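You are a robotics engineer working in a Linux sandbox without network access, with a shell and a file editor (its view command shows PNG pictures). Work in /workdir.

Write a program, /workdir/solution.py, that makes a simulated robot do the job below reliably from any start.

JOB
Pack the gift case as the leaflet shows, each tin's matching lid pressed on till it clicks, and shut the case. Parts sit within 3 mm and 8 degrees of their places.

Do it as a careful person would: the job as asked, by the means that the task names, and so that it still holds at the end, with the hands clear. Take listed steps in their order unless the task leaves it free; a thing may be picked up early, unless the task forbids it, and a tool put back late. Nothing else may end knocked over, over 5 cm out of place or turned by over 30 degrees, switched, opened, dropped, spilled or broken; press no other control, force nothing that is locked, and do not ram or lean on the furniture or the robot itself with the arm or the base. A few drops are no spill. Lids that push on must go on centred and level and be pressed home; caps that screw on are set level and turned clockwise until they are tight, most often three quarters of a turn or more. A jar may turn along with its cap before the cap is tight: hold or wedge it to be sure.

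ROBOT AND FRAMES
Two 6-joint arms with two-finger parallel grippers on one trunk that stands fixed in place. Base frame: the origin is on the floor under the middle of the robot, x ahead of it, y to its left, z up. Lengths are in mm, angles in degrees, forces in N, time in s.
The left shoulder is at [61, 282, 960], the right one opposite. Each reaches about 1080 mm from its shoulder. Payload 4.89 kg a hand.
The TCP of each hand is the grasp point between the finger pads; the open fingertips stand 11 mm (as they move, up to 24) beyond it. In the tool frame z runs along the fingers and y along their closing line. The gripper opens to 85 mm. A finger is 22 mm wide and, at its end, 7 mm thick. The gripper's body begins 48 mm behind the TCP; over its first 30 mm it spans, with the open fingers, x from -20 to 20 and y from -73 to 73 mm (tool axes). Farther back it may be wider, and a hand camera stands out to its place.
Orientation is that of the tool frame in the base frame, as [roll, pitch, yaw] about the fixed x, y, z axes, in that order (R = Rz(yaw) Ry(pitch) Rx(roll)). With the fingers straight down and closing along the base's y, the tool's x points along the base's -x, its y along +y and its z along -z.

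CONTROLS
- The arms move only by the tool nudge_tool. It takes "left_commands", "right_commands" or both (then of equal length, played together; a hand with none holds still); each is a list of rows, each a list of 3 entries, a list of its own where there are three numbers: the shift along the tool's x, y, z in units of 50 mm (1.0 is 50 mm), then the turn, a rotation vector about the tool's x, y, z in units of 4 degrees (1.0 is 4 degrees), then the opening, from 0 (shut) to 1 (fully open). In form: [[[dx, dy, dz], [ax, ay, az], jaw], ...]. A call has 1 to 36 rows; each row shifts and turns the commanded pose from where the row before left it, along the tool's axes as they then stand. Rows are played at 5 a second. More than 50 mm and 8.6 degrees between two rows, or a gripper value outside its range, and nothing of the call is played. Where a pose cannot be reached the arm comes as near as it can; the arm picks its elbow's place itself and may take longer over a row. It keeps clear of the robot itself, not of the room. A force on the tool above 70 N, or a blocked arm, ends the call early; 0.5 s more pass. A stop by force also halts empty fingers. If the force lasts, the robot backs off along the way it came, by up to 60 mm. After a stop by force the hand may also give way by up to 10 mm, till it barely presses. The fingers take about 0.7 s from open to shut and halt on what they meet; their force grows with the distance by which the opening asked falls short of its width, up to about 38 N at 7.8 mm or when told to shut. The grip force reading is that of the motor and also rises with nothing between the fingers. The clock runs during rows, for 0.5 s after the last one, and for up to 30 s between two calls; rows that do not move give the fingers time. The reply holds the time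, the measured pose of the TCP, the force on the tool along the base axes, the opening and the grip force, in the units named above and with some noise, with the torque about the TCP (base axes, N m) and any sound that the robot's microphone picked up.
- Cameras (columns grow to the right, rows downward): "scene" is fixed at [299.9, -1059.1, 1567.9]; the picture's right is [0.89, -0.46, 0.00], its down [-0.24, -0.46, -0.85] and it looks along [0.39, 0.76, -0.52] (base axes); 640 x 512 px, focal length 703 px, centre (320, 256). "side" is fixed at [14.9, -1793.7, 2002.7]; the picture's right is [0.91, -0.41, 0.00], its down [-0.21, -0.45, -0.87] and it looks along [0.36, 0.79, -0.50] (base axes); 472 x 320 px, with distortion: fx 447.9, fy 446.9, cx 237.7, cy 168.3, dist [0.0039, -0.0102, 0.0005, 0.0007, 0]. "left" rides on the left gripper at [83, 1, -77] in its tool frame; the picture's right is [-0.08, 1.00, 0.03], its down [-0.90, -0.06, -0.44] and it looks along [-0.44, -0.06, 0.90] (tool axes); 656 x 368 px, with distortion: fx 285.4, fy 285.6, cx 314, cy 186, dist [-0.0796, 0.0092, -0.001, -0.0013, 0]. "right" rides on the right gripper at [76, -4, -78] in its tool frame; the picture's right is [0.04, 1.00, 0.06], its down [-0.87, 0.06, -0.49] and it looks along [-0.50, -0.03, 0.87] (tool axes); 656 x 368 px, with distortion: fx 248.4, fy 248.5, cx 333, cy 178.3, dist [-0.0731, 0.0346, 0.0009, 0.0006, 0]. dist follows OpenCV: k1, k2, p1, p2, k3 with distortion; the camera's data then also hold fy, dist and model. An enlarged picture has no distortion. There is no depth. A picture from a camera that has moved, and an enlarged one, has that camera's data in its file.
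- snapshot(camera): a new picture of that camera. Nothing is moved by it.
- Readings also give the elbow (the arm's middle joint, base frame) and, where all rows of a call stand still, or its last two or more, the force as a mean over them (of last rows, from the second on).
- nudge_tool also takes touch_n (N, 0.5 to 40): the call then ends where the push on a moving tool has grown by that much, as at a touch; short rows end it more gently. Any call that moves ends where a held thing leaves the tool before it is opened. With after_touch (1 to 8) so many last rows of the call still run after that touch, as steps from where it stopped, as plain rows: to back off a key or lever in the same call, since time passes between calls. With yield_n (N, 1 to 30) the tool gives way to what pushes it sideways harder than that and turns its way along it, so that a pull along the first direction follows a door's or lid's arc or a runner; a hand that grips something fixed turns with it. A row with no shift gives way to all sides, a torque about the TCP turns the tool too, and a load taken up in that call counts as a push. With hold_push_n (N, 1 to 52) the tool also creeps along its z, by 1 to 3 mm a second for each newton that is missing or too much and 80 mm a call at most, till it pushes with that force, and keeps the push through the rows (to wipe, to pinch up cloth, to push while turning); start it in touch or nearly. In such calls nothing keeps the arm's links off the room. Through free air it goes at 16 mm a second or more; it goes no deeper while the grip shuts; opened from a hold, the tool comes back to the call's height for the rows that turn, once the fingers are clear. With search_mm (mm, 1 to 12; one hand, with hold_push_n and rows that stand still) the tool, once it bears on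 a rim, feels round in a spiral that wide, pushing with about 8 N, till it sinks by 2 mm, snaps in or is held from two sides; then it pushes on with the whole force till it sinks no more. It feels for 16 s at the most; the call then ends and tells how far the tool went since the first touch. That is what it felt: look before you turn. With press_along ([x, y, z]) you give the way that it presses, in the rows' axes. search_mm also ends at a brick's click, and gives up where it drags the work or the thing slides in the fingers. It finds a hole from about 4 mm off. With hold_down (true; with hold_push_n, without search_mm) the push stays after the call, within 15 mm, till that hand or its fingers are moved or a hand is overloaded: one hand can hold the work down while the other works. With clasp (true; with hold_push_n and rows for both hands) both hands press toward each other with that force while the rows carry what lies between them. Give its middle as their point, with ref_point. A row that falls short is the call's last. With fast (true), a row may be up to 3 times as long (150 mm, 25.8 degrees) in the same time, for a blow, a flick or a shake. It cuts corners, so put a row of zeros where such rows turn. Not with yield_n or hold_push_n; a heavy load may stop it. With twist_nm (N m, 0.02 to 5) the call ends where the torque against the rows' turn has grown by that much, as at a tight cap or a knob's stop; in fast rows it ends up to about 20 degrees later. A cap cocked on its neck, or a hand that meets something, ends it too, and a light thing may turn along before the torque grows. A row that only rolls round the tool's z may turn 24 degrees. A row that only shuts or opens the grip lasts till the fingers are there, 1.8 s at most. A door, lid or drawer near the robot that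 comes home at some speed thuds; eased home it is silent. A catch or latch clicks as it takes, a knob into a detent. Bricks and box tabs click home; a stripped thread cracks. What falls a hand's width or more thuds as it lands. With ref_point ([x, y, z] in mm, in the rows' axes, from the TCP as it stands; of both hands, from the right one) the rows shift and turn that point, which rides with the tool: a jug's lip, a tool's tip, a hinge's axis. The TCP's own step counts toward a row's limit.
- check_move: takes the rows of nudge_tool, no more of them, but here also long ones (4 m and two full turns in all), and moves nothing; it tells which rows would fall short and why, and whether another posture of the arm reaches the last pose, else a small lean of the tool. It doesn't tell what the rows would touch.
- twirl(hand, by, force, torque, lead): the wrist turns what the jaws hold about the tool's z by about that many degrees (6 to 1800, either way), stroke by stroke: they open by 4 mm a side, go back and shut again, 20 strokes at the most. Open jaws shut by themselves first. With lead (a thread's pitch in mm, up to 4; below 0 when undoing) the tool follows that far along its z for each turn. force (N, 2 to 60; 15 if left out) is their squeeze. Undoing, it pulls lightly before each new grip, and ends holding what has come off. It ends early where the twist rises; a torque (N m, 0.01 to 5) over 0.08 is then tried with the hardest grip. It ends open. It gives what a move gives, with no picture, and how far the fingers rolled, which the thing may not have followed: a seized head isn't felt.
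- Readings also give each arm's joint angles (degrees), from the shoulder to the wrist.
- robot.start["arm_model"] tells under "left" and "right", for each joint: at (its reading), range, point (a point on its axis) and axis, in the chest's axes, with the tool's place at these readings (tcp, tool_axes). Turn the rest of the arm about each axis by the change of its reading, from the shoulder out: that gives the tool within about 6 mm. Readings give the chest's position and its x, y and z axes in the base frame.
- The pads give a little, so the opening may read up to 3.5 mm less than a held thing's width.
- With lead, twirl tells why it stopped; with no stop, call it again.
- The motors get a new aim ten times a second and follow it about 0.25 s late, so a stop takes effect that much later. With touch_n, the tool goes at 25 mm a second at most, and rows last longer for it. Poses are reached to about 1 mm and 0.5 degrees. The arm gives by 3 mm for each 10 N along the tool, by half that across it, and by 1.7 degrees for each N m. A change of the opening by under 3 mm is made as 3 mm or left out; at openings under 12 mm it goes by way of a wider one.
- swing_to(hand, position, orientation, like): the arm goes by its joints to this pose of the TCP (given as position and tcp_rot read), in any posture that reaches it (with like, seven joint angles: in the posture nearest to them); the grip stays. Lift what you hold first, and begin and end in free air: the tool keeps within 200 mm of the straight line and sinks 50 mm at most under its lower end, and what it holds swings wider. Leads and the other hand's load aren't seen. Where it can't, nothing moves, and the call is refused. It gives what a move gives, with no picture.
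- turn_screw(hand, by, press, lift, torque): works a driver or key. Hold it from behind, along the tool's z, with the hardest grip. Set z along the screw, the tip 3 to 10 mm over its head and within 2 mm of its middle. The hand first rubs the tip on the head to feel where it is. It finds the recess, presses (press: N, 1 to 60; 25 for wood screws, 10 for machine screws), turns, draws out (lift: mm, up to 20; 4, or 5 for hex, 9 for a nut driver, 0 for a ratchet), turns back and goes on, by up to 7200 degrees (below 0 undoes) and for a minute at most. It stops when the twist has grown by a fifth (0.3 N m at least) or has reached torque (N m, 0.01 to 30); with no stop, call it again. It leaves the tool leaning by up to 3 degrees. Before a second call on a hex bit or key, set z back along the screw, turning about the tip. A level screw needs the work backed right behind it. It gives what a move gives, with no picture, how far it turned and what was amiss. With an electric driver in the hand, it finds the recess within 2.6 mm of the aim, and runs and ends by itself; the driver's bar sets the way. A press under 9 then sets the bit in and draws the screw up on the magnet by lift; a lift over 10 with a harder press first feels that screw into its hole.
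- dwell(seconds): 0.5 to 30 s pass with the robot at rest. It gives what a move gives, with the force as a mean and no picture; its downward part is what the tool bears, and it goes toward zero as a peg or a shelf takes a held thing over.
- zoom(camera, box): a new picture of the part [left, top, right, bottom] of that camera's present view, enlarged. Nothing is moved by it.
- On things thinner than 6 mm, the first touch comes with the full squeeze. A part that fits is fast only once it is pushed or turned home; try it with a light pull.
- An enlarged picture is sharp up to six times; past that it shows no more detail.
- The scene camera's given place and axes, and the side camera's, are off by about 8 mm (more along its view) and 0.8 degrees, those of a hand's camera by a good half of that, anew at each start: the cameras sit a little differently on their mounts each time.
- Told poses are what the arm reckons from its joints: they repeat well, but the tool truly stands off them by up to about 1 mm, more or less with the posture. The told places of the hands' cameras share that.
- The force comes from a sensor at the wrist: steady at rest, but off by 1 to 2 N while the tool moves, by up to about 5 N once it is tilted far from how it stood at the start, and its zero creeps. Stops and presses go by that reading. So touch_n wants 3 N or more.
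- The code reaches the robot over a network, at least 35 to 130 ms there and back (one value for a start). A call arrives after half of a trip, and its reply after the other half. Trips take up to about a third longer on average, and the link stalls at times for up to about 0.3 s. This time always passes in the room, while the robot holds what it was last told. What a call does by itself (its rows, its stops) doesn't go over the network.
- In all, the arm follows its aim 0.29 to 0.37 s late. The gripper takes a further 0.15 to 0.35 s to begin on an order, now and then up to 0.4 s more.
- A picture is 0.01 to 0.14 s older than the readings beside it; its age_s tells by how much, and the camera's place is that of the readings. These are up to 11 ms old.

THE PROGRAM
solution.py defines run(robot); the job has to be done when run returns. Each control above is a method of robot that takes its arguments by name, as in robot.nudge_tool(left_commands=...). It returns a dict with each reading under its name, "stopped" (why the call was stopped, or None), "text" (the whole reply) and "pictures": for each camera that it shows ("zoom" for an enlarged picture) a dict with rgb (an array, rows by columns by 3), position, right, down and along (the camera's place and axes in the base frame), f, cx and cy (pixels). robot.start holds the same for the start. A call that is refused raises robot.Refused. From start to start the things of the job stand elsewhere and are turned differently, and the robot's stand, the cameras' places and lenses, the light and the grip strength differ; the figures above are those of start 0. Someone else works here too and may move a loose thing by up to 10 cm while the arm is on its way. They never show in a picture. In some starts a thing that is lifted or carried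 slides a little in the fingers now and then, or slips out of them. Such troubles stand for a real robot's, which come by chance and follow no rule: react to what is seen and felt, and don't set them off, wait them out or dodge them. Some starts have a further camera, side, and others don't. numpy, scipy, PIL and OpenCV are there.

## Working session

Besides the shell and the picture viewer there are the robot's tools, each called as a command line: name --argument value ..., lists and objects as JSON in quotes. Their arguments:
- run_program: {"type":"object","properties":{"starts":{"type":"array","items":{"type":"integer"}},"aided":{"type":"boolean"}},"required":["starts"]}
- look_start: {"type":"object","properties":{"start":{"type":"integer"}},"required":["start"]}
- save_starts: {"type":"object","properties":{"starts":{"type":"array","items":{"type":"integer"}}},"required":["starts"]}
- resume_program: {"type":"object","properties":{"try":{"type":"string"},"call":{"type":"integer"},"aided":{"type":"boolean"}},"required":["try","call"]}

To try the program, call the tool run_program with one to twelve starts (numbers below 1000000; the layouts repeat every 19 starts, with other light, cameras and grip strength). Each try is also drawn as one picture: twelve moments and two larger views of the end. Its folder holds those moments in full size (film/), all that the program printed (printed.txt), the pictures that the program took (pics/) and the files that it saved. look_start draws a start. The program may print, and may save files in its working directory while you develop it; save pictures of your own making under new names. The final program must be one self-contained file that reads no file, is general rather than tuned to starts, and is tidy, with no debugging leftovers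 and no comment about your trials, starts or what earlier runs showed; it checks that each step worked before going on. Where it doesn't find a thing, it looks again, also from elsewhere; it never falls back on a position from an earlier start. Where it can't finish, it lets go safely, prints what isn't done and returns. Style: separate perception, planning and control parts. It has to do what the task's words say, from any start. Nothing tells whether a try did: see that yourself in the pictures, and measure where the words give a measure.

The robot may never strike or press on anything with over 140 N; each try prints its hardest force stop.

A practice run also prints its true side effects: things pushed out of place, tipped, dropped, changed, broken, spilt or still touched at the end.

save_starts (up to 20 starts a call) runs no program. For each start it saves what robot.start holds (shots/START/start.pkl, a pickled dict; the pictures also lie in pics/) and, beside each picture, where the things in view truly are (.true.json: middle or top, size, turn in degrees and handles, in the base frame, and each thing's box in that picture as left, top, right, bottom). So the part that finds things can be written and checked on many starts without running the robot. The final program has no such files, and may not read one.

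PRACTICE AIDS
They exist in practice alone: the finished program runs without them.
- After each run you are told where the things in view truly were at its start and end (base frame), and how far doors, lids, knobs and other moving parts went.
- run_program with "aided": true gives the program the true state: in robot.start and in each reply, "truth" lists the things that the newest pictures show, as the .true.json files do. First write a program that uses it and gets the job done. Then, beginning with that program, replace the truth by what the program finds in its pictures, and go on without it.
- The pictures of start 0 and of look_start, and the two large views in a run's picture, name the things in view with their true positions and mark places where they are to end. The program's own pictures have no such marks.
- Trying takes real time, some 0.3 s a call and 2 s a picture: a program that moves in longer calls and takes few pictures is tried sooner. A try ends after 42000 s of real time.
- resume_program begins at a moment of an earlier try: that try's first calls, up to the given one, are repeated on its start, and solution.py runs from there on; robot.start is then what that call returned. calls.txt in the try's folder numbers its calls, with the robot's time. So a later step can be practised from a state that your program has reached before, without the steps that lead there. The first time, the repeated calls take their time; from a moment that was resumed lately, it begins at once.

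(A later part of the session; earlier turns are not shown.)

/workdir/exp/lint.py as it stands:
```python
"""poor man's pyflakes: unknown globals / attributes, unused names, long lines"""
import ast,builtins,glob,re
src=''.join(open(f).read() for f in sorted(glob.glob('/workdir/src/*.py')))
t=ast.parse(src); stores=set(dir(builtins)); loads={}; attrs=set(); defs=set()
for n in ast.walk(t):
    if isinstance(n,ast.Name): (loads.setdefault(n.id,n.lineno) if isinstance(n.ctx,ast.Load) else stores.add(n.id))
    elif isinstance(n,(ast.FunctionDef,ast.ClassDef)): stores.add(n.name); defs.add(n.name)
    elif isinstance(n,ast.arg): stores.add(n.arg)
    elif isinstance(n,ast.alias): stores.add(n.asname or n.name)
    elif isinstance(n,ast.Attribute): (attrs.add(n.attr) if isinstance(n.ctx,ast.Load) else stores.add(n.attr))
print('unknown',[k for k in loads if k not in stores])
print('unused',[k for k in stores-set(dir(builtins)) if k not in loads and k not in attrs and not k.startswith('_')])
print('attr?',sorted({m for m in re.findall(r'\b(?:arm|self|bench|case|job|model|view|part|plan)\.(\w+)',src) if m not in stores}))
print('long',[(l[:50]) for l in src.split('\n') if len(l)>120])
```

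```bash
cd /workdir && ls src exp && wc -l src/*
```

```text
exp:
a.txt
b.txt
calib.pkl
cam.py
carriesa.pkl
carriesb.pkl
colA.py
colB.py
collect.py
data.py
dev.py
e1.py
e2.py
e3.py
e4.py
e5.py
ed.py
good_016.py
good_019.py
good_024.py
good_025.py
good_027.py
ins.py
ins2.py
layouts.pkl
lg
lib.py
lint.py
mk
mock.py
mounts.pkl
rd.py
sv.py
t1.py
t10.py
t11.py
t12.py
t13.py
t14.py
t15.py
t16.py
t17.py
t18.py
t19.py
t2.py
t20.py
t21.py
t22.py
t23.py
t24.py
t25.py
t26.py
t27.py
t28.py
t29.py
t3.py
t30.py
t31.py
t32.py
t33.py
t34.py
t35.py
t36.py
t37.py
t38.py
t4.py
t40.py
t41.py
t42.py
t43.py
t44.py
t45.py
t46.py
t47.py
t48.py
t5.py
t6.py
t7.py
t8.py
t9.py
top.py
tops.npy
wrap.py
zd.py
zoom.pkl

src:
a_base.py
b_view.py
b_view2.py
b_view3.py
b_view4.py
b_view5.py
c_plan.py
c_plan2.py
c_plan3.py
d_control.py
e_job.py
   317 src/a_base.py
   221 src/b_view.py
   173 src/b_view2.py
   254 src/b_view3.py
    61 src/b_view4.py
    88 src/b_view5.py
   139 src/c_plan.py
   202 src/c_plan2.py
   134 src/c_plan3.py
   141 src/d_control.py
   450 src/e_job.py
  2180 total
```

```bash
cd /workdir && export OMP_NUM_THREADS=1 OPENBLAS_NUM_THREADS=1 && cat build.sh && ./build.sh exp/wrap.py && python exp/lint.py && cat exp/mk && cat exp/wrap.py
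```

```text
#!/bin/bash
# build.sh -> clean solution; build.sh exp/wrap.py ... -> with dev additions
export LC_ALL=C; cd /workdir && cat src/*.py "$@" > solution.py && python -c "import solution" && wc -l solution.py
2240 solution.py
unknown ['trouble']
unused ['run']
attr? []
long []
#!/bin/bash
# mk RATE layouts...
export OMP_NUM_THREADS=1 OPENBLAS_NUM_THREADS=1; cd /workdir/exp; r=$1; shift; a=("$@"); n=$(( (${#a[@]}+1)/2 ))
python mock.py $r ${a[@]:0:n} > /tmp/a.txt 2>&1 & python mock.py $r ${a[@]:n} > /tmp/b.txt 2>&1; wait; cat /tmp/a.txt /tmp/b.txt | cut -c1-${W:-330}


# ---- dev logging (not part of the solution)
import pickle as _pk, time as _time, functools as _ft
np.set_printoptions(precision=1, suppress=True, linewidth=200)
_LOG = []; _EV = []; _S = dict(npic=0, ncall=0, job=None, truth=None)
def _log(*a): _LOG.append('%d/%d ' % (_S['ncall'], _S['npic']) + ' '.join('%.2f' % x if isinstance(x, float) else str(x) for x in a))
def _d(a, b):
    s = np.linalg.inv(a) @ b
    return np.r_[s[:3, 3], Rotation.from_matrix(s[:3, :3]).as_rotvec(degrees=True)]
def _after(owner, name, fn):
    old = owner[name] if isinstance(owner, dict) else getattr(owner, name)
    def new(*a, **k):
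        r = old(*a, **k); fn(r, *a, **k); return r
    owner.__setitem__(name, new) if isinstance(owner, dict) else setattr(owner, name, new)
def _before(owner, name, fn):
    old = getattr(owner, name)
    def new(*a, **k):
        fn(*a, **k); return old(*a, **k)
    setattr(owner, name, new)
class _Robot:
    def __init__(self, r): self.r = r; self.start = r.start; self.Refused = r.Refused
    def zoom(self, camera, box): return self.snapshot(camera, box)
    def snapshot(self, camera, box=None):
        r = self.r.zoom(camera=camera, box=box) if box else self.r.snapshot(camera=camera); _S['truth'] = r.get('truth'); _S['npic'] += 1; _S['ncall'] += 1
        if _time.time() - _S.setdefault('t0', _time.time()) > _G.get('_LIMIT', 3600): raise _Abort()
        job = _S['job']; arm = job.arms[camera]
        _EV.append(_pk.dumps(dict(call=_S['ncall'], box=box, tag=_S.get('tag'), side=camera, tool=arm.pose, opening=arm.opening, truth=r.get('truth'), load=arm.load and str(arm.load), hold=arm.hold,
            mount=arm.camera.mount, foam=arm.camera.foam, told=arm.camera.told, bench=job.bench and dict(case=vars(job.bench.case), sheet=vars(job.bench.sheet), parts=[vars(p) for p in job.bench.parts], top=job.bench.top))))
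        return r
    def nudge_tool(self, **k):
        r = self.r.nudge_tool(**k); _S['ncall'] += 1
        side = 'left' if 'left_commands' in k else 'right'; rows = k.pop(side + '_commands')
        _log('   ', side[0], len(rows), *['%s=%s' % (a[:5], b) for a, b in k.items() if a != 'press_along'], np.array(r[side + '_position']), 'F', np.array(r[side + '_wrist_force']), 'w', r[side + '_opening'], (r['stopped'] or '')[:45], r.get('heard', ''))
        return r
_G = globals()
_after(Job, '__init__', lambda r, job, robot: _S.update(job=job))
_after(_G, 'calibrate', lambda r, case, *a: _log('calibrate', float(r), case.pose[:3, 3], case.scale))
_after(_G, 'cover_angle', lambda r, *a: _log('cover', float(r)))
_after(_G, 'read_leaflet', lambda r, *a: _log('leaflet', float(r[0])))
for _n in ('on_bench', 'on_things'): _after(Search, _n, lambda r, s, *a, n=_n: _log(n, s.part, float(r[0]), r[1] is not None and r[1][:3, 3], r[1] is not None and r[1][:3, 2]))
_after(_G, 'measure_hold', lambda r, part, tool, hold, *a: _log('hold', part, float(r[0]), np.linalg.inv(r[1])[:3, 3] - np.linalg.inv(hold)[:3, 3], _d(r[1], hold)[3:]))
_after(_G, 'refit_case', lambda r, bench, *a: (len(a) < 3 or a[2]) and _log('case', float(r[0]), r[1][:3, 3] - bench.case.pose[:3, 3], '%.2f' % _d(bench.case.pose, r[1])[5]))
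import sys as _sys
_after(_G, 'fit_part', lambda r, part, pose, *a, **k: _sys._getframe(2).f_code.co_name in dir(Job) and _log('seen', _sys._getframe(2).f_code.co_name, part, float(r[0]), r[1][:3, 3] - pose[:3, 3], _d(pose, r[1])[3:]))
_before(Job, 'take', lambda job, part, plan: _log('TAKE', part, plan.side, part.pose[:3, 3], np.array(tool_angles(plan.pick.tool)), 'way', plan.pick.way, 'to', plan.place.tool[:3, 3], 'cost', round(plan.cost)))
class _Abort(BaseException): pass
def _trouble(e, *a):
    _log('TROUBLE', *a); _S['nt'] = _S.get('nt', 0) + 1
    if _S['nt'] > _G.get('_MAXT', 5): raise _Abort()
_before(Trouble, '__init__', _trouble)
for _n in ('review', 'shut', 'drag', 'find', 'withdraw'): _before(Job, _n, lambda job, *a, n=_n: _log(n.upper(), *a[:1]))
_run = run
def run(robot):
    t = _time.time()
    try: _run(_Robot(robot))
    except _Abort: print('dev abort')
    finally:
        open('log.txt', 'w').write('\n'.join(_LOG) + '\n'); _pk.dump(_EV, open('ev.pkl', 'wb'))
        print('calls', _S['ncall'], 'pics', _S['npic'], 'real %.0f cpu %.0f mem %d' % (_time.time() - t, _time.process_time(), __import__('resource').getrusage(0).ru_maxrss // 1024))
```

```bash
cd /workdir && cat src/e_job.py
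```

```text
# =============================================================================
# The job
# =============================================================================

SIDES = {"left": 1.0, "right": -1.0}
HIGH = 1080.0
# Places to look from, as x, y on the arm's own side, and tilt.
OVERVIEW = [(540.0, 450.0, 0.0), (790.0, 450.0, 0.0), (790.0, 150.0, 0.0), (540.0, 150.0, 0.0)]
OUTLOOK = [(720.0, 480.0, 25.0), (720.0, 260.0, 25.0), (720.0, 40.0, 25.0)]
FAR_LOOK, CLOSE_LOOK = 320.0, 215.0
PATCH = 235.0
AJAR = 20.0
PUSHES = (22.0, 36.0, 52.0)
DRAG_PUSH, TIPPING_PUSH = 5.0, 7.0
MOST_STEPS, MOST_TRIES = 16, 3


@contextmanager
def noting(subject):
    """Tell of trouble and go on."""
    try:
        yield
    except Trouble as trouble:
        print(f"{subject}: {trouble}.")


def high_pose(side, x, y, tilt):
    return frame([x, y * SIDES[side], HIGH], tool_rotation(0.0, tilt))


class Job:
    """Both arms at the bench."""

    def __init__(self, robot):
        self.arms = {side: Arm(robot, side) for side in SIDES}
        self.models = {side: arm.model for side, arm in self.arms.items()}
        self.bench = None
        self.steps, self.mishaps, self.silences = Counter(), Counter(), Counter()
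        self.is_shoved = self.is_shut = False

    # Moving and looking

    def rise(self, arm):
        way = plan_rise(arm.model, self.bench, arm.pose, arm.balls(), arm.load)
        if way[2] > 4.0:
            arm.move(shifted(arm.pose, way))

    def travel(self, arm, pose):
        if apart(arm.pose, pose) < 3.0 and np.abs(arm.pose - pose)[:3, :3].max() < 0.03:
            return
        way = [pose]
        if self.bench:
            self.rise(arm)
            way = route(arm.model, arm.pose, pose, arm.balls(), self.bench.surroundings())
        if not way:
            raise Trouble("the arm has no free way")
        arm.move(*way)

    def park(self, arm):
        self.travel(arm, high_pose(arm.side, *PARKING, 0.0))

    def go(self, arm, pose, opening):
        """Take one empty hand to a pose, with the other out of its way. It opens wider only once it is there."""
        for other in self.arms.values():
            if other is not arm:
                self.park(other)
        arm.set_opening(min(opening, arm.jaw * FULL_OPENING))
        self.travel(arm, pose)
        arm.set_opening(opening)

    def pictures_from(self, arm, places):
        pictures = []
        for place in places:
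            self.go(arm, high_pose(arm.side, *place), FULL_OPENING)
            pictures.append(arm.picture())
        return pictures

    def views_from(self, places):
        return [arm.camera.view(picture, arm.opening)
                for arm in self.arms.values() for picture in self.pictures_from(arm, places)]

    def views_of(self, point, part=None):
        """Two views of a point by the nearer arm; if a part is thought to be there, close ones that show its ends."""
        for arm in sorted(self.arms.values(), key=lambda arm: np.linalg.norm(point - arm.model.base)):
            distance, lean = (CLOSE_LOOK, 20.0) if part else (FAR_LOOK, -5.0)
            headings = heading_of(point - arm.model.base) + np.array([-45.0, 45.0])
            if part and abs(part.pose[2, 2]) < 0.5:
                headings = heading_of(part.pose[:3, 2]) + np.array([0.0, 180.0])
            views = []
            for heading in headings:
                pose = plan_look(arm.model, self.bench, point, distance, heading, lean)
                if pose is not None:
                    self.go(arm, pose, FULL_OPENING)
                    views.append(arm.look_closely(point, part.size.max() / 2 + 35.0) if part else arm.look())
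            if views:
                return views
        return []

    def views_of_case(self):
        return self.views_of(self.bench.case.pose[:3, 3]) or self.views_from(OVERVIEW)

    # Finding things

    def survey(self):
        """Find the case, read the leaflet and find the parts, which are listed in the leaflet's order of steps."""
        for arm in self.arms.values():
            arm.move(frame([*arm.pose[:2, 3], HIGH], FINGERS_DOWN))
        case, views = self.measure_case()
        match, reading = read_leaflet(views, case.table)
        if match < 0.75:
            views += self.views_from(OUTLOOK)
            match, reading = read_leaflet(views, case.table)
        if match < 0.45:
            raise Trouble("the leaflet could not be read")
        pockets, sheet = reading
        parts = [Part(kind, colour, case.scale, pockets[colour]) for kind in ("tin", "lid") for colour in COLOURS]
        parts += [Part("scoop", "wooden", case.scale, SLOT), Part("timer", "wooden", case.scale, TIMER_POCKET),
                  Part("infuser", "steel", case.scale, pockets["steel"])]
        self.bench = Bench(case, sheet, parts, find_top(case, views))
        guesses = find_standing([part for part in parts if part.colour in HUES], self.bench, views)
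        guesses |= find_standing([part for part in parts if part.colour in GREYS], self.bench, views)
        for part in parts:
            if part.pose is None:
                self.find(part, guesses[part])

    def measure_case(self):
        """Find the case, and with it how the cameras sit and see. Returns the case and the views."""
        pictures = {arm: [] for arm in self.arms.values()}
        for places, enough in ((OVERVIEW, 0.72), (OUTLOOK, 0.66)):
            views = {}
            for arm in pictures:
                pictures[arm] += self.pictures_from(arm, places)
                arm.camera.find_pads(pictures[arm], arm.opening)
                views[arm] = [arm.camera.view(picture, arm.opening) for picture in pictures[arm]]
            all_views = sum(views.values(), [])
            match, case = find_case([arm.camera for arm in views], all_views)
            if match > enough:
                case.cover_angle = cover_angle(case, all_views)
                for arm in views:
                    arm.camera.find_foam(case, views[arm])
                return case, all_views
        raise Trouble("the case was not found")

    def find(self, part, near=None):
        """Look for a part patch by patch, outward from where it last was; every find is checked from close by."""
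        bench = self.bench
        middle = next(pose for pose in (near, part.pose, bench.case.pose) if pose is not None)[:3, 3]
        spots = [middle, *carry(bench.top, lattice((*BENCH_SIZE / 2, 0.0), PATCH))]
        spots.sort(key=lambda spot: np.linalg.norm(spot - middle))
        part.pose = None
        search, finds = Search(part, bench), []
        for spot, enough in zip(spots, np.linspace(CERTAIN[part.kind], FOUND, len(spots))):
            views = self.views_of(spot)
            for _ in range(2 * bool(views)):
                match, guess = search.anywhere(views, square(spot, 0.65 * PATCH))
                if match < 0.5 * FOUND:
                    break
                finds.append(self.inspect(part, guess))
                search.ruled_out.append(guess)
                if best(finds)[0] > enough:
                    break
            if best(finds)[0] > enough:
                part.pose = best(finds)[1]
                return

    def inspect(self, part, guess):
        """The match and the pose of a sought part from close views of a guess, whose colours are less sure."""
        part.pose = guess
        try:
            views = self.views_of(guess[:3, 3], part)
        finally:
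            part.pose = None
        search = Search(part, self.bench, colour_weight=0.5)
        match, pose = search.anywhere(views, square(guess[:3, 3], 20.0)) if views else best([])
        return match, pose if pose is None else right_way_up(part, pose, views, search.solids)

    def shows(self, part, match):
        """Whether a match speaks for a part. One that is missed and then found time and again is just hard to see."""
        return match > PRESENT * 0.75 ** np.clip(self.mishaps[part] - 1, 0, 3)

    def is_there(self, part, views, spread=RESTING):
        """Whether a part is where it is thought to be, as far as can be seen. If it shows, note just where."""
        screens = self.bench.screens(part)
        if share_in_sight(part, part.pose, views, screens) < 0.25:
            return True
        match, pose = fit_part(part, part.pose, views, screens, spread)
        if self.shows(part, match):
            part.pose = pose
        return self.shows(part, match)

    def check_part(self, arm, part, spread=RESTING):
        if not self.is_there(part, [arm.look()], spread):
            raise Trouble("it is not where it should be")

    def check_case(self, views, solids, reach, turn):
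        """See that the case is within reach and turn of where it is thought to be, and note just where."""
        unmoved, moved = refit_case(self.bench, views, solids), refit_case(self.bench, views, solids, reach, turn)
        match, pose = moved if moved[0] > 1.15 * unmoved[0] else unmoved
        if match < 0.35:
            raise Trouble("the case is not where it should be")
        self.bench.move_case(pose)

    def review(self):
        """Look over the case; what no longer sits in it is to be packed again."""
        case, views = self.bench.case, self.views_of_case()
        self.check_case(views, [], 130.0, 40.0)
        uppermost = {part.pocket: part for part in self.bench.parts if part.packed}
        for part in uppermost.values():
            if not (self.is_there(part, views) and case.seats(part)):
                self.find(part)
                part.packed = part.pose is not None and case.seats(part)

    # Handling things

    def take(self, part, plan):
        arm, pick = self.arms[plan.side], plan.pick
        grasp = np.linalg.inv(part.pose) @ pick.tool
        self.go(arm, pick.hover, pick.opening)
        self.check_part(arm, part)
        tool = part.pose @ grasp
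        arm.settle(shifted(tool, pick.way), 1.5)
        arm.feel(tool)
        self.check_part(arm, part, UNMOVED)
        if apart(arm.pose, tool) > 3.5:
            raise Trouble("the fingers did not come down round it")
        held = np.linalg.inv(plan.hold)
        held[::2, 3] = (np.linalg.inv(arm.pose) @ part.pose)[::2, 3]
        arm.grip(part, np.linalg.inv(held))
        return arm

    def bring(self, arm, goal):
        """Carry the load to just under a pose in free air."""
        hover = shifted(arm.pose, plan_rise(arm.model, self.bench, arm.pose, arm.balls(), arm.load))
        poses = plan_carry(arm.model, self.bench, arm.load, arm.balls(), arm.pose, hover, goal)
        if poses is None:
            raise Trouble("the arm has no free way")
        arm.move(*poses)

    def fit_in(self, arm):
        """Carry the load over its seat, line it up by sight, lower it until it rests and let go."""
        bench, part = self.bench, arm.load
        depth = {"lid": 10.0, "scoop": SLOT_DEPTH}.get(part.kind, POCKET_DEPTH) * part.scale
        play, misses = LID_PLAY * (part.kind == "lid"), 0
        for _ in range(5):
            raised = shifted(bench.case.seat(part), 3.0 * UP)
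            place = access(arm.model, bench, part, alike(part, raised), arm.hold)
            if not place or misses == 2:
                break
            self.bring(arm, place.hover)
            turn, view = np.linalg.inv(raised) @ place.tool @ np.linalg.inv(arm.hold), arm.look()
            match, hold = measure_hold(part, arm.pose, arm.hold, view, misses > 0)
            if not self.shows(part, match):
                raise Trouble("it hangs askew in the fingers")
            has_slid, arm.hold = apart(hold, arm.hold) > 5.0, hold
            load = Solid(arm.pose @ np.linalg.inv(hold), part.size + 3.0, part.is_round)
            self.check_case([view], [load], 8.0 * self.is_shoved, 2.0 * self.is_shoved)
            tool = bench.case.seat(part) @ turn @ hold
            aside, askew = np.linalg.norm((tool - arm.pose)[:2, 3]), angle_between(tool[:3, 2], arm.pose[:3, 2])
            if has_slid or aside > 4.0 or askew > 4.0:
                continue
            arm.insert(tool, depth)
            highest = tool[2, 3] + play + depth / 4
            self.is_shoved = arm.pose[2, 3] > highest
            if highest < arm.pose[2, 3] < tool[2, 3] + depth + 2.5:
                arm.feel_round()
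            if tool[2, 3] - 4.5 < arm.pose[2, 3] < highest:
                arm.release()
                part.pose = shifted(bench.case.seat(part), UP * play)
                arm.move(shifted(arm.pose, place.way))
                return self.check_part(arm, part)
            arm.move(shifted(arm.pose, UP * (tool[2, 3] + depth + CARRY_GAP - arm.pose[2, 3])))
            misses += 1
        raise Trouble("it does not go into its place")

    def let_down(self, arm):
        """Lower the load until it rests and let go. A lid on its edge is first tipped toward its open side."""
        part = arm.load
        pose = arm.pose @ np.linalg.inv(arm.hold)
        arm.feel(shifted(arm.pose, UP * (self.bench.case.table + part.half_height(pose) - pose[2, 3] - 6.0)), 3.0)
        if part.kind == "lid" and abs(pose[2, 2]) < 0.5:
            arm.push_down(TIPPING_PUSH, -TIPPING * pose[:3, 2] * [1.0, 1.0, 0.0])
        arm.release()
        self.rise(arm)

    def withdraw(self):
        """After a mishap: set down what is held and take the hands up into free air."""
        for arm in self.arms.values():
            with noting("Carrying aside"):
                place = arm.load and plan_rest(arm.model, self.bench, arm.load, arm.hold)
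                if place:
                    self.bring(arm, place.hover)
            with noting("Letting go"):
                if arm.load:
                    self.let_down(arm)
            with noting("Backing out"):
                self.rise(arm)

    def touch(self, stroke):
        """Set shut fingertips on the stroke's first point. Returns the arm."""
        if not stroke:
            raise DeadEnd("no hand can get at it")
        arm = self.arms[stroke.side]
        self.go(arm, stroke.tools[0], 0.0)
        if not (arm.feel(shifted(stroke.tools[1], 4.0 * UP)) or arm.feel(shifted(stroke.tools[1], -6.0 * UP), 2.0)):
            raise Trouble("the fingers did not meet it")
        return arm

    def press(self, point, height, solids, sound):
        """Come down on a point from a height and press ever harder. Returns whether the sound was heard."""
        present = {side: arm.pose for side, arm in self.arms.items()}
        stroke = plan_touch(self.models, self.bench, point, [UP * height, np.zeros(3)], solids, present)
        arm = self.touch(stroke)
        is_down = apart(arm.pose, stroke.tools[1]) < 7.0
        for force in PUSHES if is_down else ():
            arm.push_down(force)
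            if self.heard(sound):
                break
        arm.move(stroke.tools[0])
        if not is_down:
            raise Trouble("it stands too high")
        return self.heard(sound)

    def press_home(self, lid):
        """Press a lid until it clicks. One that sits level and stays silent time and again is home already."""
        top = carry(lid.pose, UP * lid.size[2] / 2)
        if not self.press(top, 25.0, [*self.bench.uprights(), *self.bench.others(lid)], "snap"):
            self.silences[lid] += 1
            if self.silences[lid] < MOST_TRIES:
                raise Trouble("it does not click home")
            print(f"The {lid} was pressed down hard, but no click was heard.")

    def listen(self):
        for arm in self.arms.values():
            arm.sounds = ""

    def heard(self, sound):
        return any(sound in arm.sounds for arm in self.arms.values())

    def drag(self, part):
        """Draw a part that no grip can get at into the open with a fingertip."""
        stroke = plan_drag(self.models, self.bench, part, {side: arm.pose for side, arm in self.arms.items()})
        arm = self.touch(stroke)
        shift = (stroke.tools[2] - stroke.tools[1])[:3, 3]
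        arm.push_down(DRAG_PUSH, shift)
        part.pose = shifted(part.pose, shift)
        self.rise(arm)
        self.find(part)

    # The steps of the job

    def advance(self, part):
        """Take a part one step on: to a better spot on the bench, to its seat, or home if it is a lid."""
        bench = self.bench
        if part.pose is None:
            raise DeadEnd("it is not to be found")
        if bench.case.seats(part):
            if part.kind == "lid":
                self.press_home(part)
            part.packed = True
            return
        packing = plan_packing(self.models, bench, part)
        plan = packing or plan_relay(self.models, bench, part)
        if not plan:
            return self.drag(part)
        self.listen()
        arm = self.take(part, plan)
        if packing:
            return self.fit_in(arm)
        self.bring(arm, plan.place.hover)
        self.let_down(arm)
        self.check_part(arm, part)

    def pack(self, part):
        """Work on a part until it is packed or there is no getting on. After a mishap it is looked for anew."""
        while not part.packed and self.steps[part] < MOST_STEPS:
            self.steps[part] += 1
            try:
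                self.advance(part)
            except Trouble as trouble:
                print(f"The {part}: {trouble}.")
                self.mishaps[part] += 1
                self.withdraw()
                if isinstance(trouble, DeadEnd):
                    return
                with noting(f"Looking for the {part}"):
                    self.find(part)
                    self.review()

    def lead_cover(self):
        """Lead the cover down by its upper edge."""
        stroke = plan_shutting(self.models, self.bench, 72.0) or plan_shutting(self.models, self.bench, 50.0)
        if not stroke:
            raise Trouble("it is out of reach")
        arm = self.arms[stroke.side]
        arm.set_opening(FULL_OPENING)
        self.go(arm, stroke.tools[0], FULL_OPENING)
        if arm.feel(stroke.tools[1]):
            arm.move(stroke.tools[0])
            raise Trouble("the fingers met something on their way")
        arm.play(list(stroke.tools[2:]))

    def shut(self):
        """Bring the cover down, press it until its catch takes, and see that it stays down."""
        case = self.bench.case
        self.listen()
        with noting("The cover"):
            if case.cover_angle > AJAR:
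                self.lead_cover()
            self.press(case.at(0.0, 24.0 - CASE_SIZE[1] / 2, COVER_DEPTH)[:3, 3], 70.0, [self.bench.sheet], "click")
        views = self.views_of_case()
        with noting("The case"):
            if not self.heard("click"):
                self.check_case(views, [], 130.0, 40.0)
        case.cover_angle = cover_angle(case, views)
        self.is_shut = case.cover_angle < 3.0 and self.heard("click")

    def do(self):
        self.survey()
        parts = self.bench.parts
        for _ in range(MOST_TRIES):
            for part in parts:
                if part.kind != "lid" or any(tin.packed and tin.pocket == part.pocket for tin in parts):
                    self.pack(part)
            self.review()
            if all(part.packed for part in parts):
                break
            for part in parts:
                if part.pose is None:
                    self.find(part)
        for _ in range(MOST_TRIES):
            if all(part.packed for part in parts) and not self.is_shut:
                self.shut()

    def undone(self):
        if not self.bench:
            return ["nothing is packed"]
        loose = [f"the {part} is not packed" for part in self.bench.parts if not part.packed]
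        return loose if self.is_shut else [*loose, "the case is not shut"]


def run(robot):
    job = Job(robot)
    with noting("The job"):
        job.do()
    if job.bench:
        job.withdraw()
    for arm in job.arms.values():
        with noting("Parking"):
            job.park(arm)
    print("Not done: " + "; ".join(job.undone()) + "." if job.undone() else "The case is packed and shut.")
```

```bash
cd /workdir && W=200 timeout 570 exp/mk 0 0 1 2 3 4 5 6 7 8 9 10 11 12 13 14 15 16 17 18
```

```text
0 ok 174 1548 40s
1 ok 174 1618 44s
2 ok 176 1649 53s
3 ok 182 1705 45s
4 ok 178 1785 52s
5 ok 183 1749 52s
6 ok 174 1632 41s
7 ok 174 1568 33s
8 ok 176 1601 44s
9 ok 175 1609 36s
10 ok 180 1853 56s
11 ok 174 1563 34s
12 ok 189 1871 48s
13 ok 188 1915 49s
14 ok 172 1520 34s
15 ok 180 1847 39s
16 ok 190 2095 64s
17 ok 181 1932 44s
18 ok 176 1589 31s
```

```bash
cd /workdir && W=400 timeout 570 exp/mk 0.3 5 10 12 13 15 16 17 3
```

```text
(no output)
```

```bash
cd /workdir && cat src/a_base.py src/d_control.py
```

```text
"""Pack the five-teas gift case as its leaflet shows, and shut it.

The file has five parts: shared geometry, perception, planning, control and
the job itself. Lengths are in mm, angles in degrees, frames are 4x4 matrices.
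"""
import itertools
from collections import Counter
from contextlib import contextmanager
from dataclasses import dataclass, replace
from functools import cache

import cv2
import numpy as np
from scipy.sparse import csr_array
from scipy.sparse.csgraph import dijkstra
from scipy.spatial import KDTree
from scipy.spatial.transform import Rotation

# =============================================================================
# Geometry and the product's proportions
# =============================================================================

UP = np.array([0.0, 0.0, 1.0])
FINGERS_DOWN = np.diag([-1.0, 1.0, -1.0])
OVERTURN = np.diag([-1.0, 1.0, -1.0, 1.0])
FLIPS = (np.eye(4), OVERTURN)
ROUTE_MARGIN = 20.0
WORK_SPACE = ((420.0, 1200.0), (-850.0, 850.0), (690.0, 850.0))
BENCH_SIZE = np.array([698.0, 1197.0])
TROLLEY_SIZE = np.array([780.0, 900.0, 400.0])
# Where a hand waits while the other works, as x and y on its own side.
PARKING = (430.0, 570.0)

# Nominal sizes; the true ones are these times one scale, which is measured.
# The case's frame lies in the middle of the insert's top, y toward the hinge.
CASE_SIZE = np.array([214.0, 194.0, 28.0])
COVER_DEPTH = 32.0
COVER_OPEN = 110.0
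POCKETS = [(x, y) for y in (58.0, -8.0) for x in (-66.0, 0.0, 66.0)]
POCKET_RADIUS = 23.75
POCKET_DEPTH = 22.0
TIMER_POCKET = (72.0, -66.0)
TIMER_POCKET_RADIUS = 12.75
SLOT = (-30.0, -66.0)
SLOT_SIZE = (123.0, 35.0)
SLOT_DEPTH = 9.0
PART_SIZE = {"tin": (46.0, 46.0, 46.0), "lid": (51.2, 51.2, 12.0), "infuser": (46.0, 46.0, 44.0),
             "timer": (24.0, 24.0, 50.0), "scoop": (120.0, 32.0, 18.0)}
LID_PLATE = 2.0
LID_PLAY = 1.5
COLOURS = ("white", "blue", "yellow", "red", "green")
# How far the fingertips reach down a part's side.
GRIP_DEPTH = {"tin": 19.0, "lid": 10.4, "infuser": 17.0, "timer": 21.0, "scoop": 7.6}


def unit(vector):
    return vector / np.maximum(np.linalg.norm(vector, axis=-1, keepdims=True), 1e-9)


def wrap(angle):
    return (angle + 180.0) % 360.0 - 180.0


def heading_of(vector):
    return np.degrees(np.arctan2(vector[..., 1], vector[..., 0]))


def angle_between(a, b):
    return np.degrees(np.arccos(np.clip(np.sum(unit(a) * unit(b), axis=-1), -1.0, 1.0)))


def turned(axes, angles):
    return Rotation.from_euler(axes, angles, degrees=True).as_matrix()


def frame(origin, rotation=np.eye(3)):
    origin = np.asarray(origin, float)
    result = np.zeros(np.broadcast_shapes(origin.shape[:-1], rotation.shape[:-2]) + (4, 4))
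    result[..., :3, :3], result[..., :3, 3], result[..., 3, 3] = rotation, origin, 1.0
    return result


def carry(pose, points):
    """Points given in a frame (or in each of many frames), in the base frame."""
    moved = np.asarray(points, float) @ np.swapaxes(pose[..., :3, :3], -1, -2)
    return moved + (pose[..., None, :3, 3] if np.ndim(points) > 1 else pose[..., :3, 3])


def apart(a, b):
    return np.linalg.norm(a[:3, 3] - b[:3, 3])


def shifted(pose, shift):
    return frame(pose[..., :3, 3] + shift, pose[..., :3, :3])


def stepped(pose, step):
    """A frame after a shift along, and a turn about, its own axes."""
    return pose @ frame(step[:3], Rotation.from_rotvec(step[3:6], degrees=True).as_matrix())


def tool_rotation(yaw, tilt, slope=0.0):
    """The tool's axes. Tilt is about the closing line; the fingers lean toward the heading yaw."""
    return turned("ZXY", np.stack(np.broadcast_arrays(yaw, slope, -tilt), -1)) @ FINGERS_DOWN


def tool_angles(pose):
    """Yaw, tilt and slope of a tool frame."""
    angles = Rotation.from_matrix(pose[..., :3, :3] @ FINGERS_DOWN).as_euler("ZXY", degrees=True)
    return angles[..., 0], -angles[..., 2], angles[..., 1]


def fingertip(opening):
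    """How far the fingertips stand beyond the TCP; they swing on 57 mm links."""
    return 24.3 - 57.15 * (1.0 - np.sqrt(1.0 - (opening / 114.3 - 0.1) ** 2))


@dataclass
class Solid:
    """A box, or a cylinder along its z, centred in its frame."""
    pose: np.ndarray
    size: np.ndarray
    is_round: bool = False

    def distance(self, points):
        local = (points - self.pose[:3, 3]) @ self.pose[:3, :3]
        excess = np.abs(local) - np.asarray(self.size) / 2
        if self.is_round:
            excess = excess[..., 1:]
            excess[..., 0] = np.hypot(local[..., 0], local[..., 1]) - self.size[0] / 2
        return np.linalg.norm(np.maximum(excess, 0.0), axis=-1) + np.minimum(excess.max(-1), 0.0)

    def passage(self, points, rays):
        """How far along the rays from the points they enter and leave this solid."""
        half = np.asarray(self.size) / 2
        start = (points - self.pose[:3, 3]) @ self.pose[:3, :3]
        ray = rays @ self.pose[:3, :3] + 1e-9
        bounds = np.sort([(-half - start) / ray, (half - start) / ray], axis=0)
        enter, leave = bounds[0].max(-1), bounds[1].min(-1)
        if self.is_round:
            span = np.sum(ray[..., :2] ** 2, -1)
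            middle = -np.sum(start[..., :2] * ray[..., :2], -1) / span
            outside = (np.sum(start[..., :2] ** 2, -1) - half[0] ** 2) / span
            chord = np.sqrt(np.maximum(middle ** 2 - outside, 0.0))
            enter, leave = np.maximum(enter, middle - chord), np.minimum(leave, middle + chord)
        return enter, leave

    def hides(self, points, eye):
        """Which of the points have this solid between them and the eye."""
        enter, leave = self.passage(points, eye - points)
        return np.maximum(enter, 0.005) < np.minimum(leave, 1.0)

    def height_over(self, points):
        """How high this solid reaches straight above each point."""
        enter, leave = self.passage(points, UP)
        return np.where(enter < leave, leave, 0.0)


@dataclass(eq=False)
class Part:
    """One loose part. Its frame is in its middle, z up as it is to be packed."""
    kind: str
    colour: str
    scale: float
    pocket: tuple = None
    pose: np.ndarray = None
    packed: bool = False

    def __str__(self):
        return f"{self.colour} {self.kind}"

    @property
    def size(self):
        return np.array(PART_SIZE[self.kind]) * self.scale

    @property
    def is_round(self):
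        return self.kind != "scoop"

    @property
    def sag(self):
        """How much lower it may come to hang by sliding and tilting in the fingers."""
        return GRIP_DEPTH[self.kind] * self.scale + 0.08 * self.size[0]

    def solid(self):
        return Solid(self.pose, self.size, self.is_round)

    def half_height(self, rotation):
        """How far the part reaches below its middle when it is turned so."""
        upward = np.abs(rotation[..., 2, :3])
        if self.is_round:
            level = np.hypot(upward[..., 0], upward[..., 1])
            return (level * self.size[0] + upward[..., 2] * self.size[2]) / 2
        return upward @ self.size / 2


@dataclass
class Case:
    """The gift case; its hinged lid is called the cover here."""
    pose: np.ndarray
    scale: float
    cover_angle: float = COVER_OPEN

    @property
    def top(self):
        return self.pose[2, 3]

    @property
    def table(self):
        return self.top - CASE_SIZE[2] * self.scale

    def at(self, x, y, z):
        """The frame at a nominal place of the case."""
        return self.pose @ frame(np.array([x, y, z]) * self.scale)

    def seat(self, part):
        """The frame that a part has once it is packed."""
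        half = PART_SIZE[part.kind][2] / 2
        if part.kind == "lid":
            return self.at(*part.pocket, PART_SIZE["tin"][2] - POCKET_DEPTH + LID_PLATE - half)
        return self.at(*part.pocket, half - (POCKET_DEPTH if part.is_round else SLOT_DEPTH))

    def seats(self, part):
        """Whether a part is where it belongs."""
        seat = self.seat(part)
        askew = 0.0 if part.is_round else abs(90.0 - angle_between(part.pose[:3, 0], seat[:3, 1]))
        is_near = apart(part.pose, seat) < 6.0 and abs(part.pose[2, 3] - seat[2, 3]) < 3.5
        return is_near and max(askew, angle_between(part.pose[:3, 2], UP)) < 6.0

    def hinge(self, angle):
        """The cover's frame: on the hinge, with the case's axes when it is shut."""
        return self.at(0.0, CASE_SIZE[1] / 2, 0.0) @ frame([0, 0, 0], turned("x", -angle))

    def body(self):
        return Solid(self.at(0.0, 0.0, -CASE_SIZE[2] / 2), CASE_SIZE * self.scale)

    def height_over(self, points):
        """How high the insert, with its hollows, reaches above points of the bench."""
        local = carry(np.linalg.inv(self.pose), points)[..., :2] / self.scale
        depth = SLOT_DEPTH * np.all(np.abs(local - SLOT) < np.array(SLOT_SIZE) / 2, axis=-1)
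        for pocket, radius in zip([TIMER_POCKET, *POCKETS], [TIMER_POCKET_RADIUS] + [POCKET_RADIUS] * len(POCKETS)):
            depth += POCKET_DEPTH * (np.linalg.norm(local - pocket, axis=-1) < radius)
        return self.body().height_over(points) - depth * self.scale

    def cover(self):
        size = np.array([*CASE_SIZE[:2], COVER_DEPTH]) * self.scale
        return Solid(self.hinge(self.cover_angle) @ frame(size * [0.0, -0.5, 0.5]), size)

    def walls(self):
        """The cover's sides; its top is a clear window."""
        cover = self.cover()
        return [Solid(cover.pose @ frame(cover.size * axis * side), cover.size * (1.0 - 0.98 * axis))
                for axis in np.eye(3)[:2] for side in (-0.49, 0.49)]


def slab(height):
    """All that lies under a height."""
    return Solid(frame([0.0, 0.0, height - 500.0]), np.array([6000.0, 6000.0, 1000.0]))


@dataclass
class Bench:
    """What is known of the bench and the things on it. top is a frame in the middle of its top."""
    case: Case
    sheet: Solid
    parts: list
    top: np.ndarray

    @property
    def region(self):
        corners = carry(self.top, rectangle(BENCH_SIZE, 0.0)[:, 0])[:, :2]
        return np.column_stack([corners.min(0) - 20.0, corners.max(0) + 20.0])

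    def inset(self, points):
        """How far points lie inside the edge of the top."""
        return np.min(BENCH_SIZE / 2 - np.abs(carry(np.linalg.inv(self.top), points)[..., :2]), axis=-1)

    @property
    def skyline(self):
        """The height that no part stands above; one that is lost may lie on top of those in the case."""
        packed = self.case.table + 54.0 * self.case.scale
        tops = [packed + part.size[2] if part.pose is None else part.pose[2, 3] + part.half_height(part.pose)
                for part in self.parts]
        return max(packed, *tops)

    def move_case(self, pose):
        self.case.pose = pose
        for part in self.parts:
            if part.packed:
                part.pose = self.case.seat(part)

    def floors(self):
        return [slab(self.case.table), self.case.body()]

    def uprights(self):
        """The tall things: the cover, the leaflet, and the trolley that stands at the bench's right end."""
        trolley = Solid(self.top @ frame([0.0, -(BENCH_SIZE[1] + TROLLEY_SIZE[1]) / 2, 0.0]), TROLLEY_SIZE)
        return [self.case.cover(), self.sheet, trolley]

    def surroundings(self):
        """What an arm in free air keeps its margin from."""
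        return [slab(self.skyline + 6.0 - ROUTE_MARGIN), *self.uprights()]

    def others(self, part, with_mate=False):
        """The other parts; the mate is the one that shares the part's pocket."""
        return [other.solid() for other in self.parts if other is not part and other.pose is not None
                and (with_mate or not other.packed or other.pocket != part.pocket)]

    def screens(self, part):
        """What may hide a part from sight."""
        return [self.case.body(), *self.case.walls(), self.sheet, *self.others(part)]

    def lift(self, part, pose):
        """How far a part has to rise from the pose to be carried."""
        return max(30.0, self.skyline + part.sag - pose[2, 3] + part.half_height(pose))


# =============================================================================
# Control
# =============================================================================

TOUCH_FORCE, LEANING_FORCE = 6.0, 15.0
FULL_SQUEEZE = 8.5


class Trouble(Exception):
    """A step did not work out."""


class DeadEnd(Trouble):
    """There is no step to take as things lie."""


class Arm:
    """One arm with its hand and its camera. While it has a load, hold is the tool's frame in the load's."""

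    def __init__(self, robot, side):
        self.robot, self.side, self.reading = robot, side, robot.start
        self.jaw = min(1.0, self.opening / FULL_OPENING)
        self.sounds = ""
        self.load = self.hold = None
        self.camera = HandCamera(robot.start["pictures"][side], self.pose)
        self.model = ArmModel(robot.start["arm_model"][side], np.array(robot.start["chest position"]), self.camera.told)

    @property
    def pose(self):
        return frame(self.reading[self.side + "_position"], turned("xyz", self.reading[self.side + "_tcp_rot"]))

    @property
    def opening(self):
        return self.reading[self.side + "_opening"]

    @property
    def leans(self):
        return np.linalg.norm(self.reading[self.side + "_wrist_force"]) > LEANING_FORCE

    def balls(self):
        hand = self.model.hand_balls(self.opening)
        return np.vstack([hand, part_balls(self.load, self.hold)]) if self.load else hand

    def picture(self):
        return self.robot.snapshot(camera=self.side)["pictures"][self.side]

    def look(self):
        return self.camera.view(self.picture(), self.opening)

    def look_closely(self, point, reach):
        """An enlarged view of all that lies within reach of a point. Its colour cast is judged by the whole view."""
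        whole = self.look()
        size = np.array(whole.rgb.shape[1::-1])
        half = size * min(reach * whole.pixels_per_mm(point) / size.min(), 0.49)
        middle = np.clip(whole.project(point), half, size - half)
        left, top, right, bottom = box = np.concatenate([middle - half, middle + half]).round().astype(int).tolist()
        view = self.camera.view(self.robot.zoom(camera=self.side, box=box)["pictures"]["zoom"], self.opening)
        view.foam = whole.foam * view.rgb.mean((0, 1)) / whole.rgb[top:bottom, left:right].mean((0, 1))
        return view

    def play(self, poses, **options):
        """Go through the tool frames, one a row. Returns why the move was stopped, or None."""
        rows = []
        for before, after in zip([self.pose, *poses], poses):
            step = np.linalg.inv(before) @ after
            turn = Rotation.from_matrix(step[:3, :3]).as_rotvec(degrees=True)
            rows.append([(step[:3, 3] / 50.0).tolist(), (turn / 4.0).tolist(), self.jaw])
        for first in range(0, len(rows), 36):
            self.reading = self.robot.nudge_tool(**{self.side + "_commands": rows[first:first + 36]}, **options)
            self.sounds += str(self.reading.get("heard", ""))
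            stopped = self.reading["stopped"]
            if self.load and ("left the tool" in str(stopped) or not self.grips(self.load)):
                self.load.pose, self.load = self.pose @ np.linalg.inv(self.hold), None
                raise Trouble("it slipped out of the fingers")
            if stopped:
                return stopped
        return None

    def move(self, *waypoints):
        """Go along straight lines through the waypoints, with a soft start and end."""
        step = 20.0 if self.load else 34.0
        poses = [self.pose]
        for waypoint in waypoints:
            poses += list(self.model.sweep(poses[-1], waypoint, step, 6.0))
        poses[-1:] = self.model.sweep(poses[-2], poses[-1], step / 2, 3.0)
        poses[1:2] = self.model.sweep(poses[0], poses[1], step / 2, 3.0)
        if self.play(poses[1:] + poses[-1:]) or self.settle(poses[-1], 2.5) > 8.0:
            raise Trouble("the arm did not get where it was to go")

    def settle(self, pose, tolerance):
        """Make up for what the arm is off a pose, less the half millimetre that sticking joints overshoot."""
        for _ in range(3):
            miss = self.pose[:3, 3] - pose[:3, 3]
            aim = shifted(pose, 0.5 * miss / max(np.linalg.norm(miss), 1.0))
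            poses = [*self.model.sweep(self.pose, aim, 15.0, 3.0), aim]
            if np.linalg.norm(miss) < tolerance or self.leans or self.play(poses):
                break
        return apart(self.pose, pose)

    def feel(self, pose, step=5.0):
        """Go slowly toward a pose. Returns whether something was met on the way."""
        return bool(self.play([*self.model.sweep(self.pose, pose, step, 1.5), pose], touch_n=TOUCH_FORCE))

    def insert(self, pose, depth):
        """Lower the load toward a pose until it rests, lined up before the last depth of the way."""
        entry = shifted(pose, UP * (depth + 3.0))
        if not self.feel(entry):
            self.settle(entry, 0.45)
            self.feel(shifted(pose, -8.0 * UP), 2.5)

    def feel_round(self):
        """With the load on a rim, search for the hollow under a light push."""
        self.play([self.pose] * 2, hold_push_n=8.0, search_mm=3.0, press_along=(-self.pose[2, :3]).tolist())

    def push_down(self, force, shift=np.zeros(3)):
        """Bear down with a force, and keep it up over a shift."""
        poses = [self.pose] * 3 + list(self.model.sweep(self.pose, shifted(self.pose, shift), 3.0, 3.0))
        self.play(poses, hold_push_n=force, press_along=(-self.pose[2, :3]).tolist())

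    def set_opening(self, width):
        if abs(width - self.jaw * FULL_OPENING) > 0.5:
            self.jaw = float(np.clip(width / FULL_OPENING, 0.0, 1.0))
            self.play([self.pose] * 2)

    def grips(self, part):
        return -5.0 < self.opening - part.size[1] < 2.5

    def grip(self, part, hold):
        opened = self.opening
        self.set_opening(part.size[1] - FULL_SQUEEZE)
        if not self.grips(part):
            self.set_opening(opened)
            raise Trouble("the fingers did not get hold of it")
        self.load, self.hold = part, hold

    def release(self):
        part, self.load = self.load, None
        part.pose = self.pose @ np.linalg.inv(self.hold)
        self.set_opening(part.size[1] + 2 * RELEASE_GAP)
```

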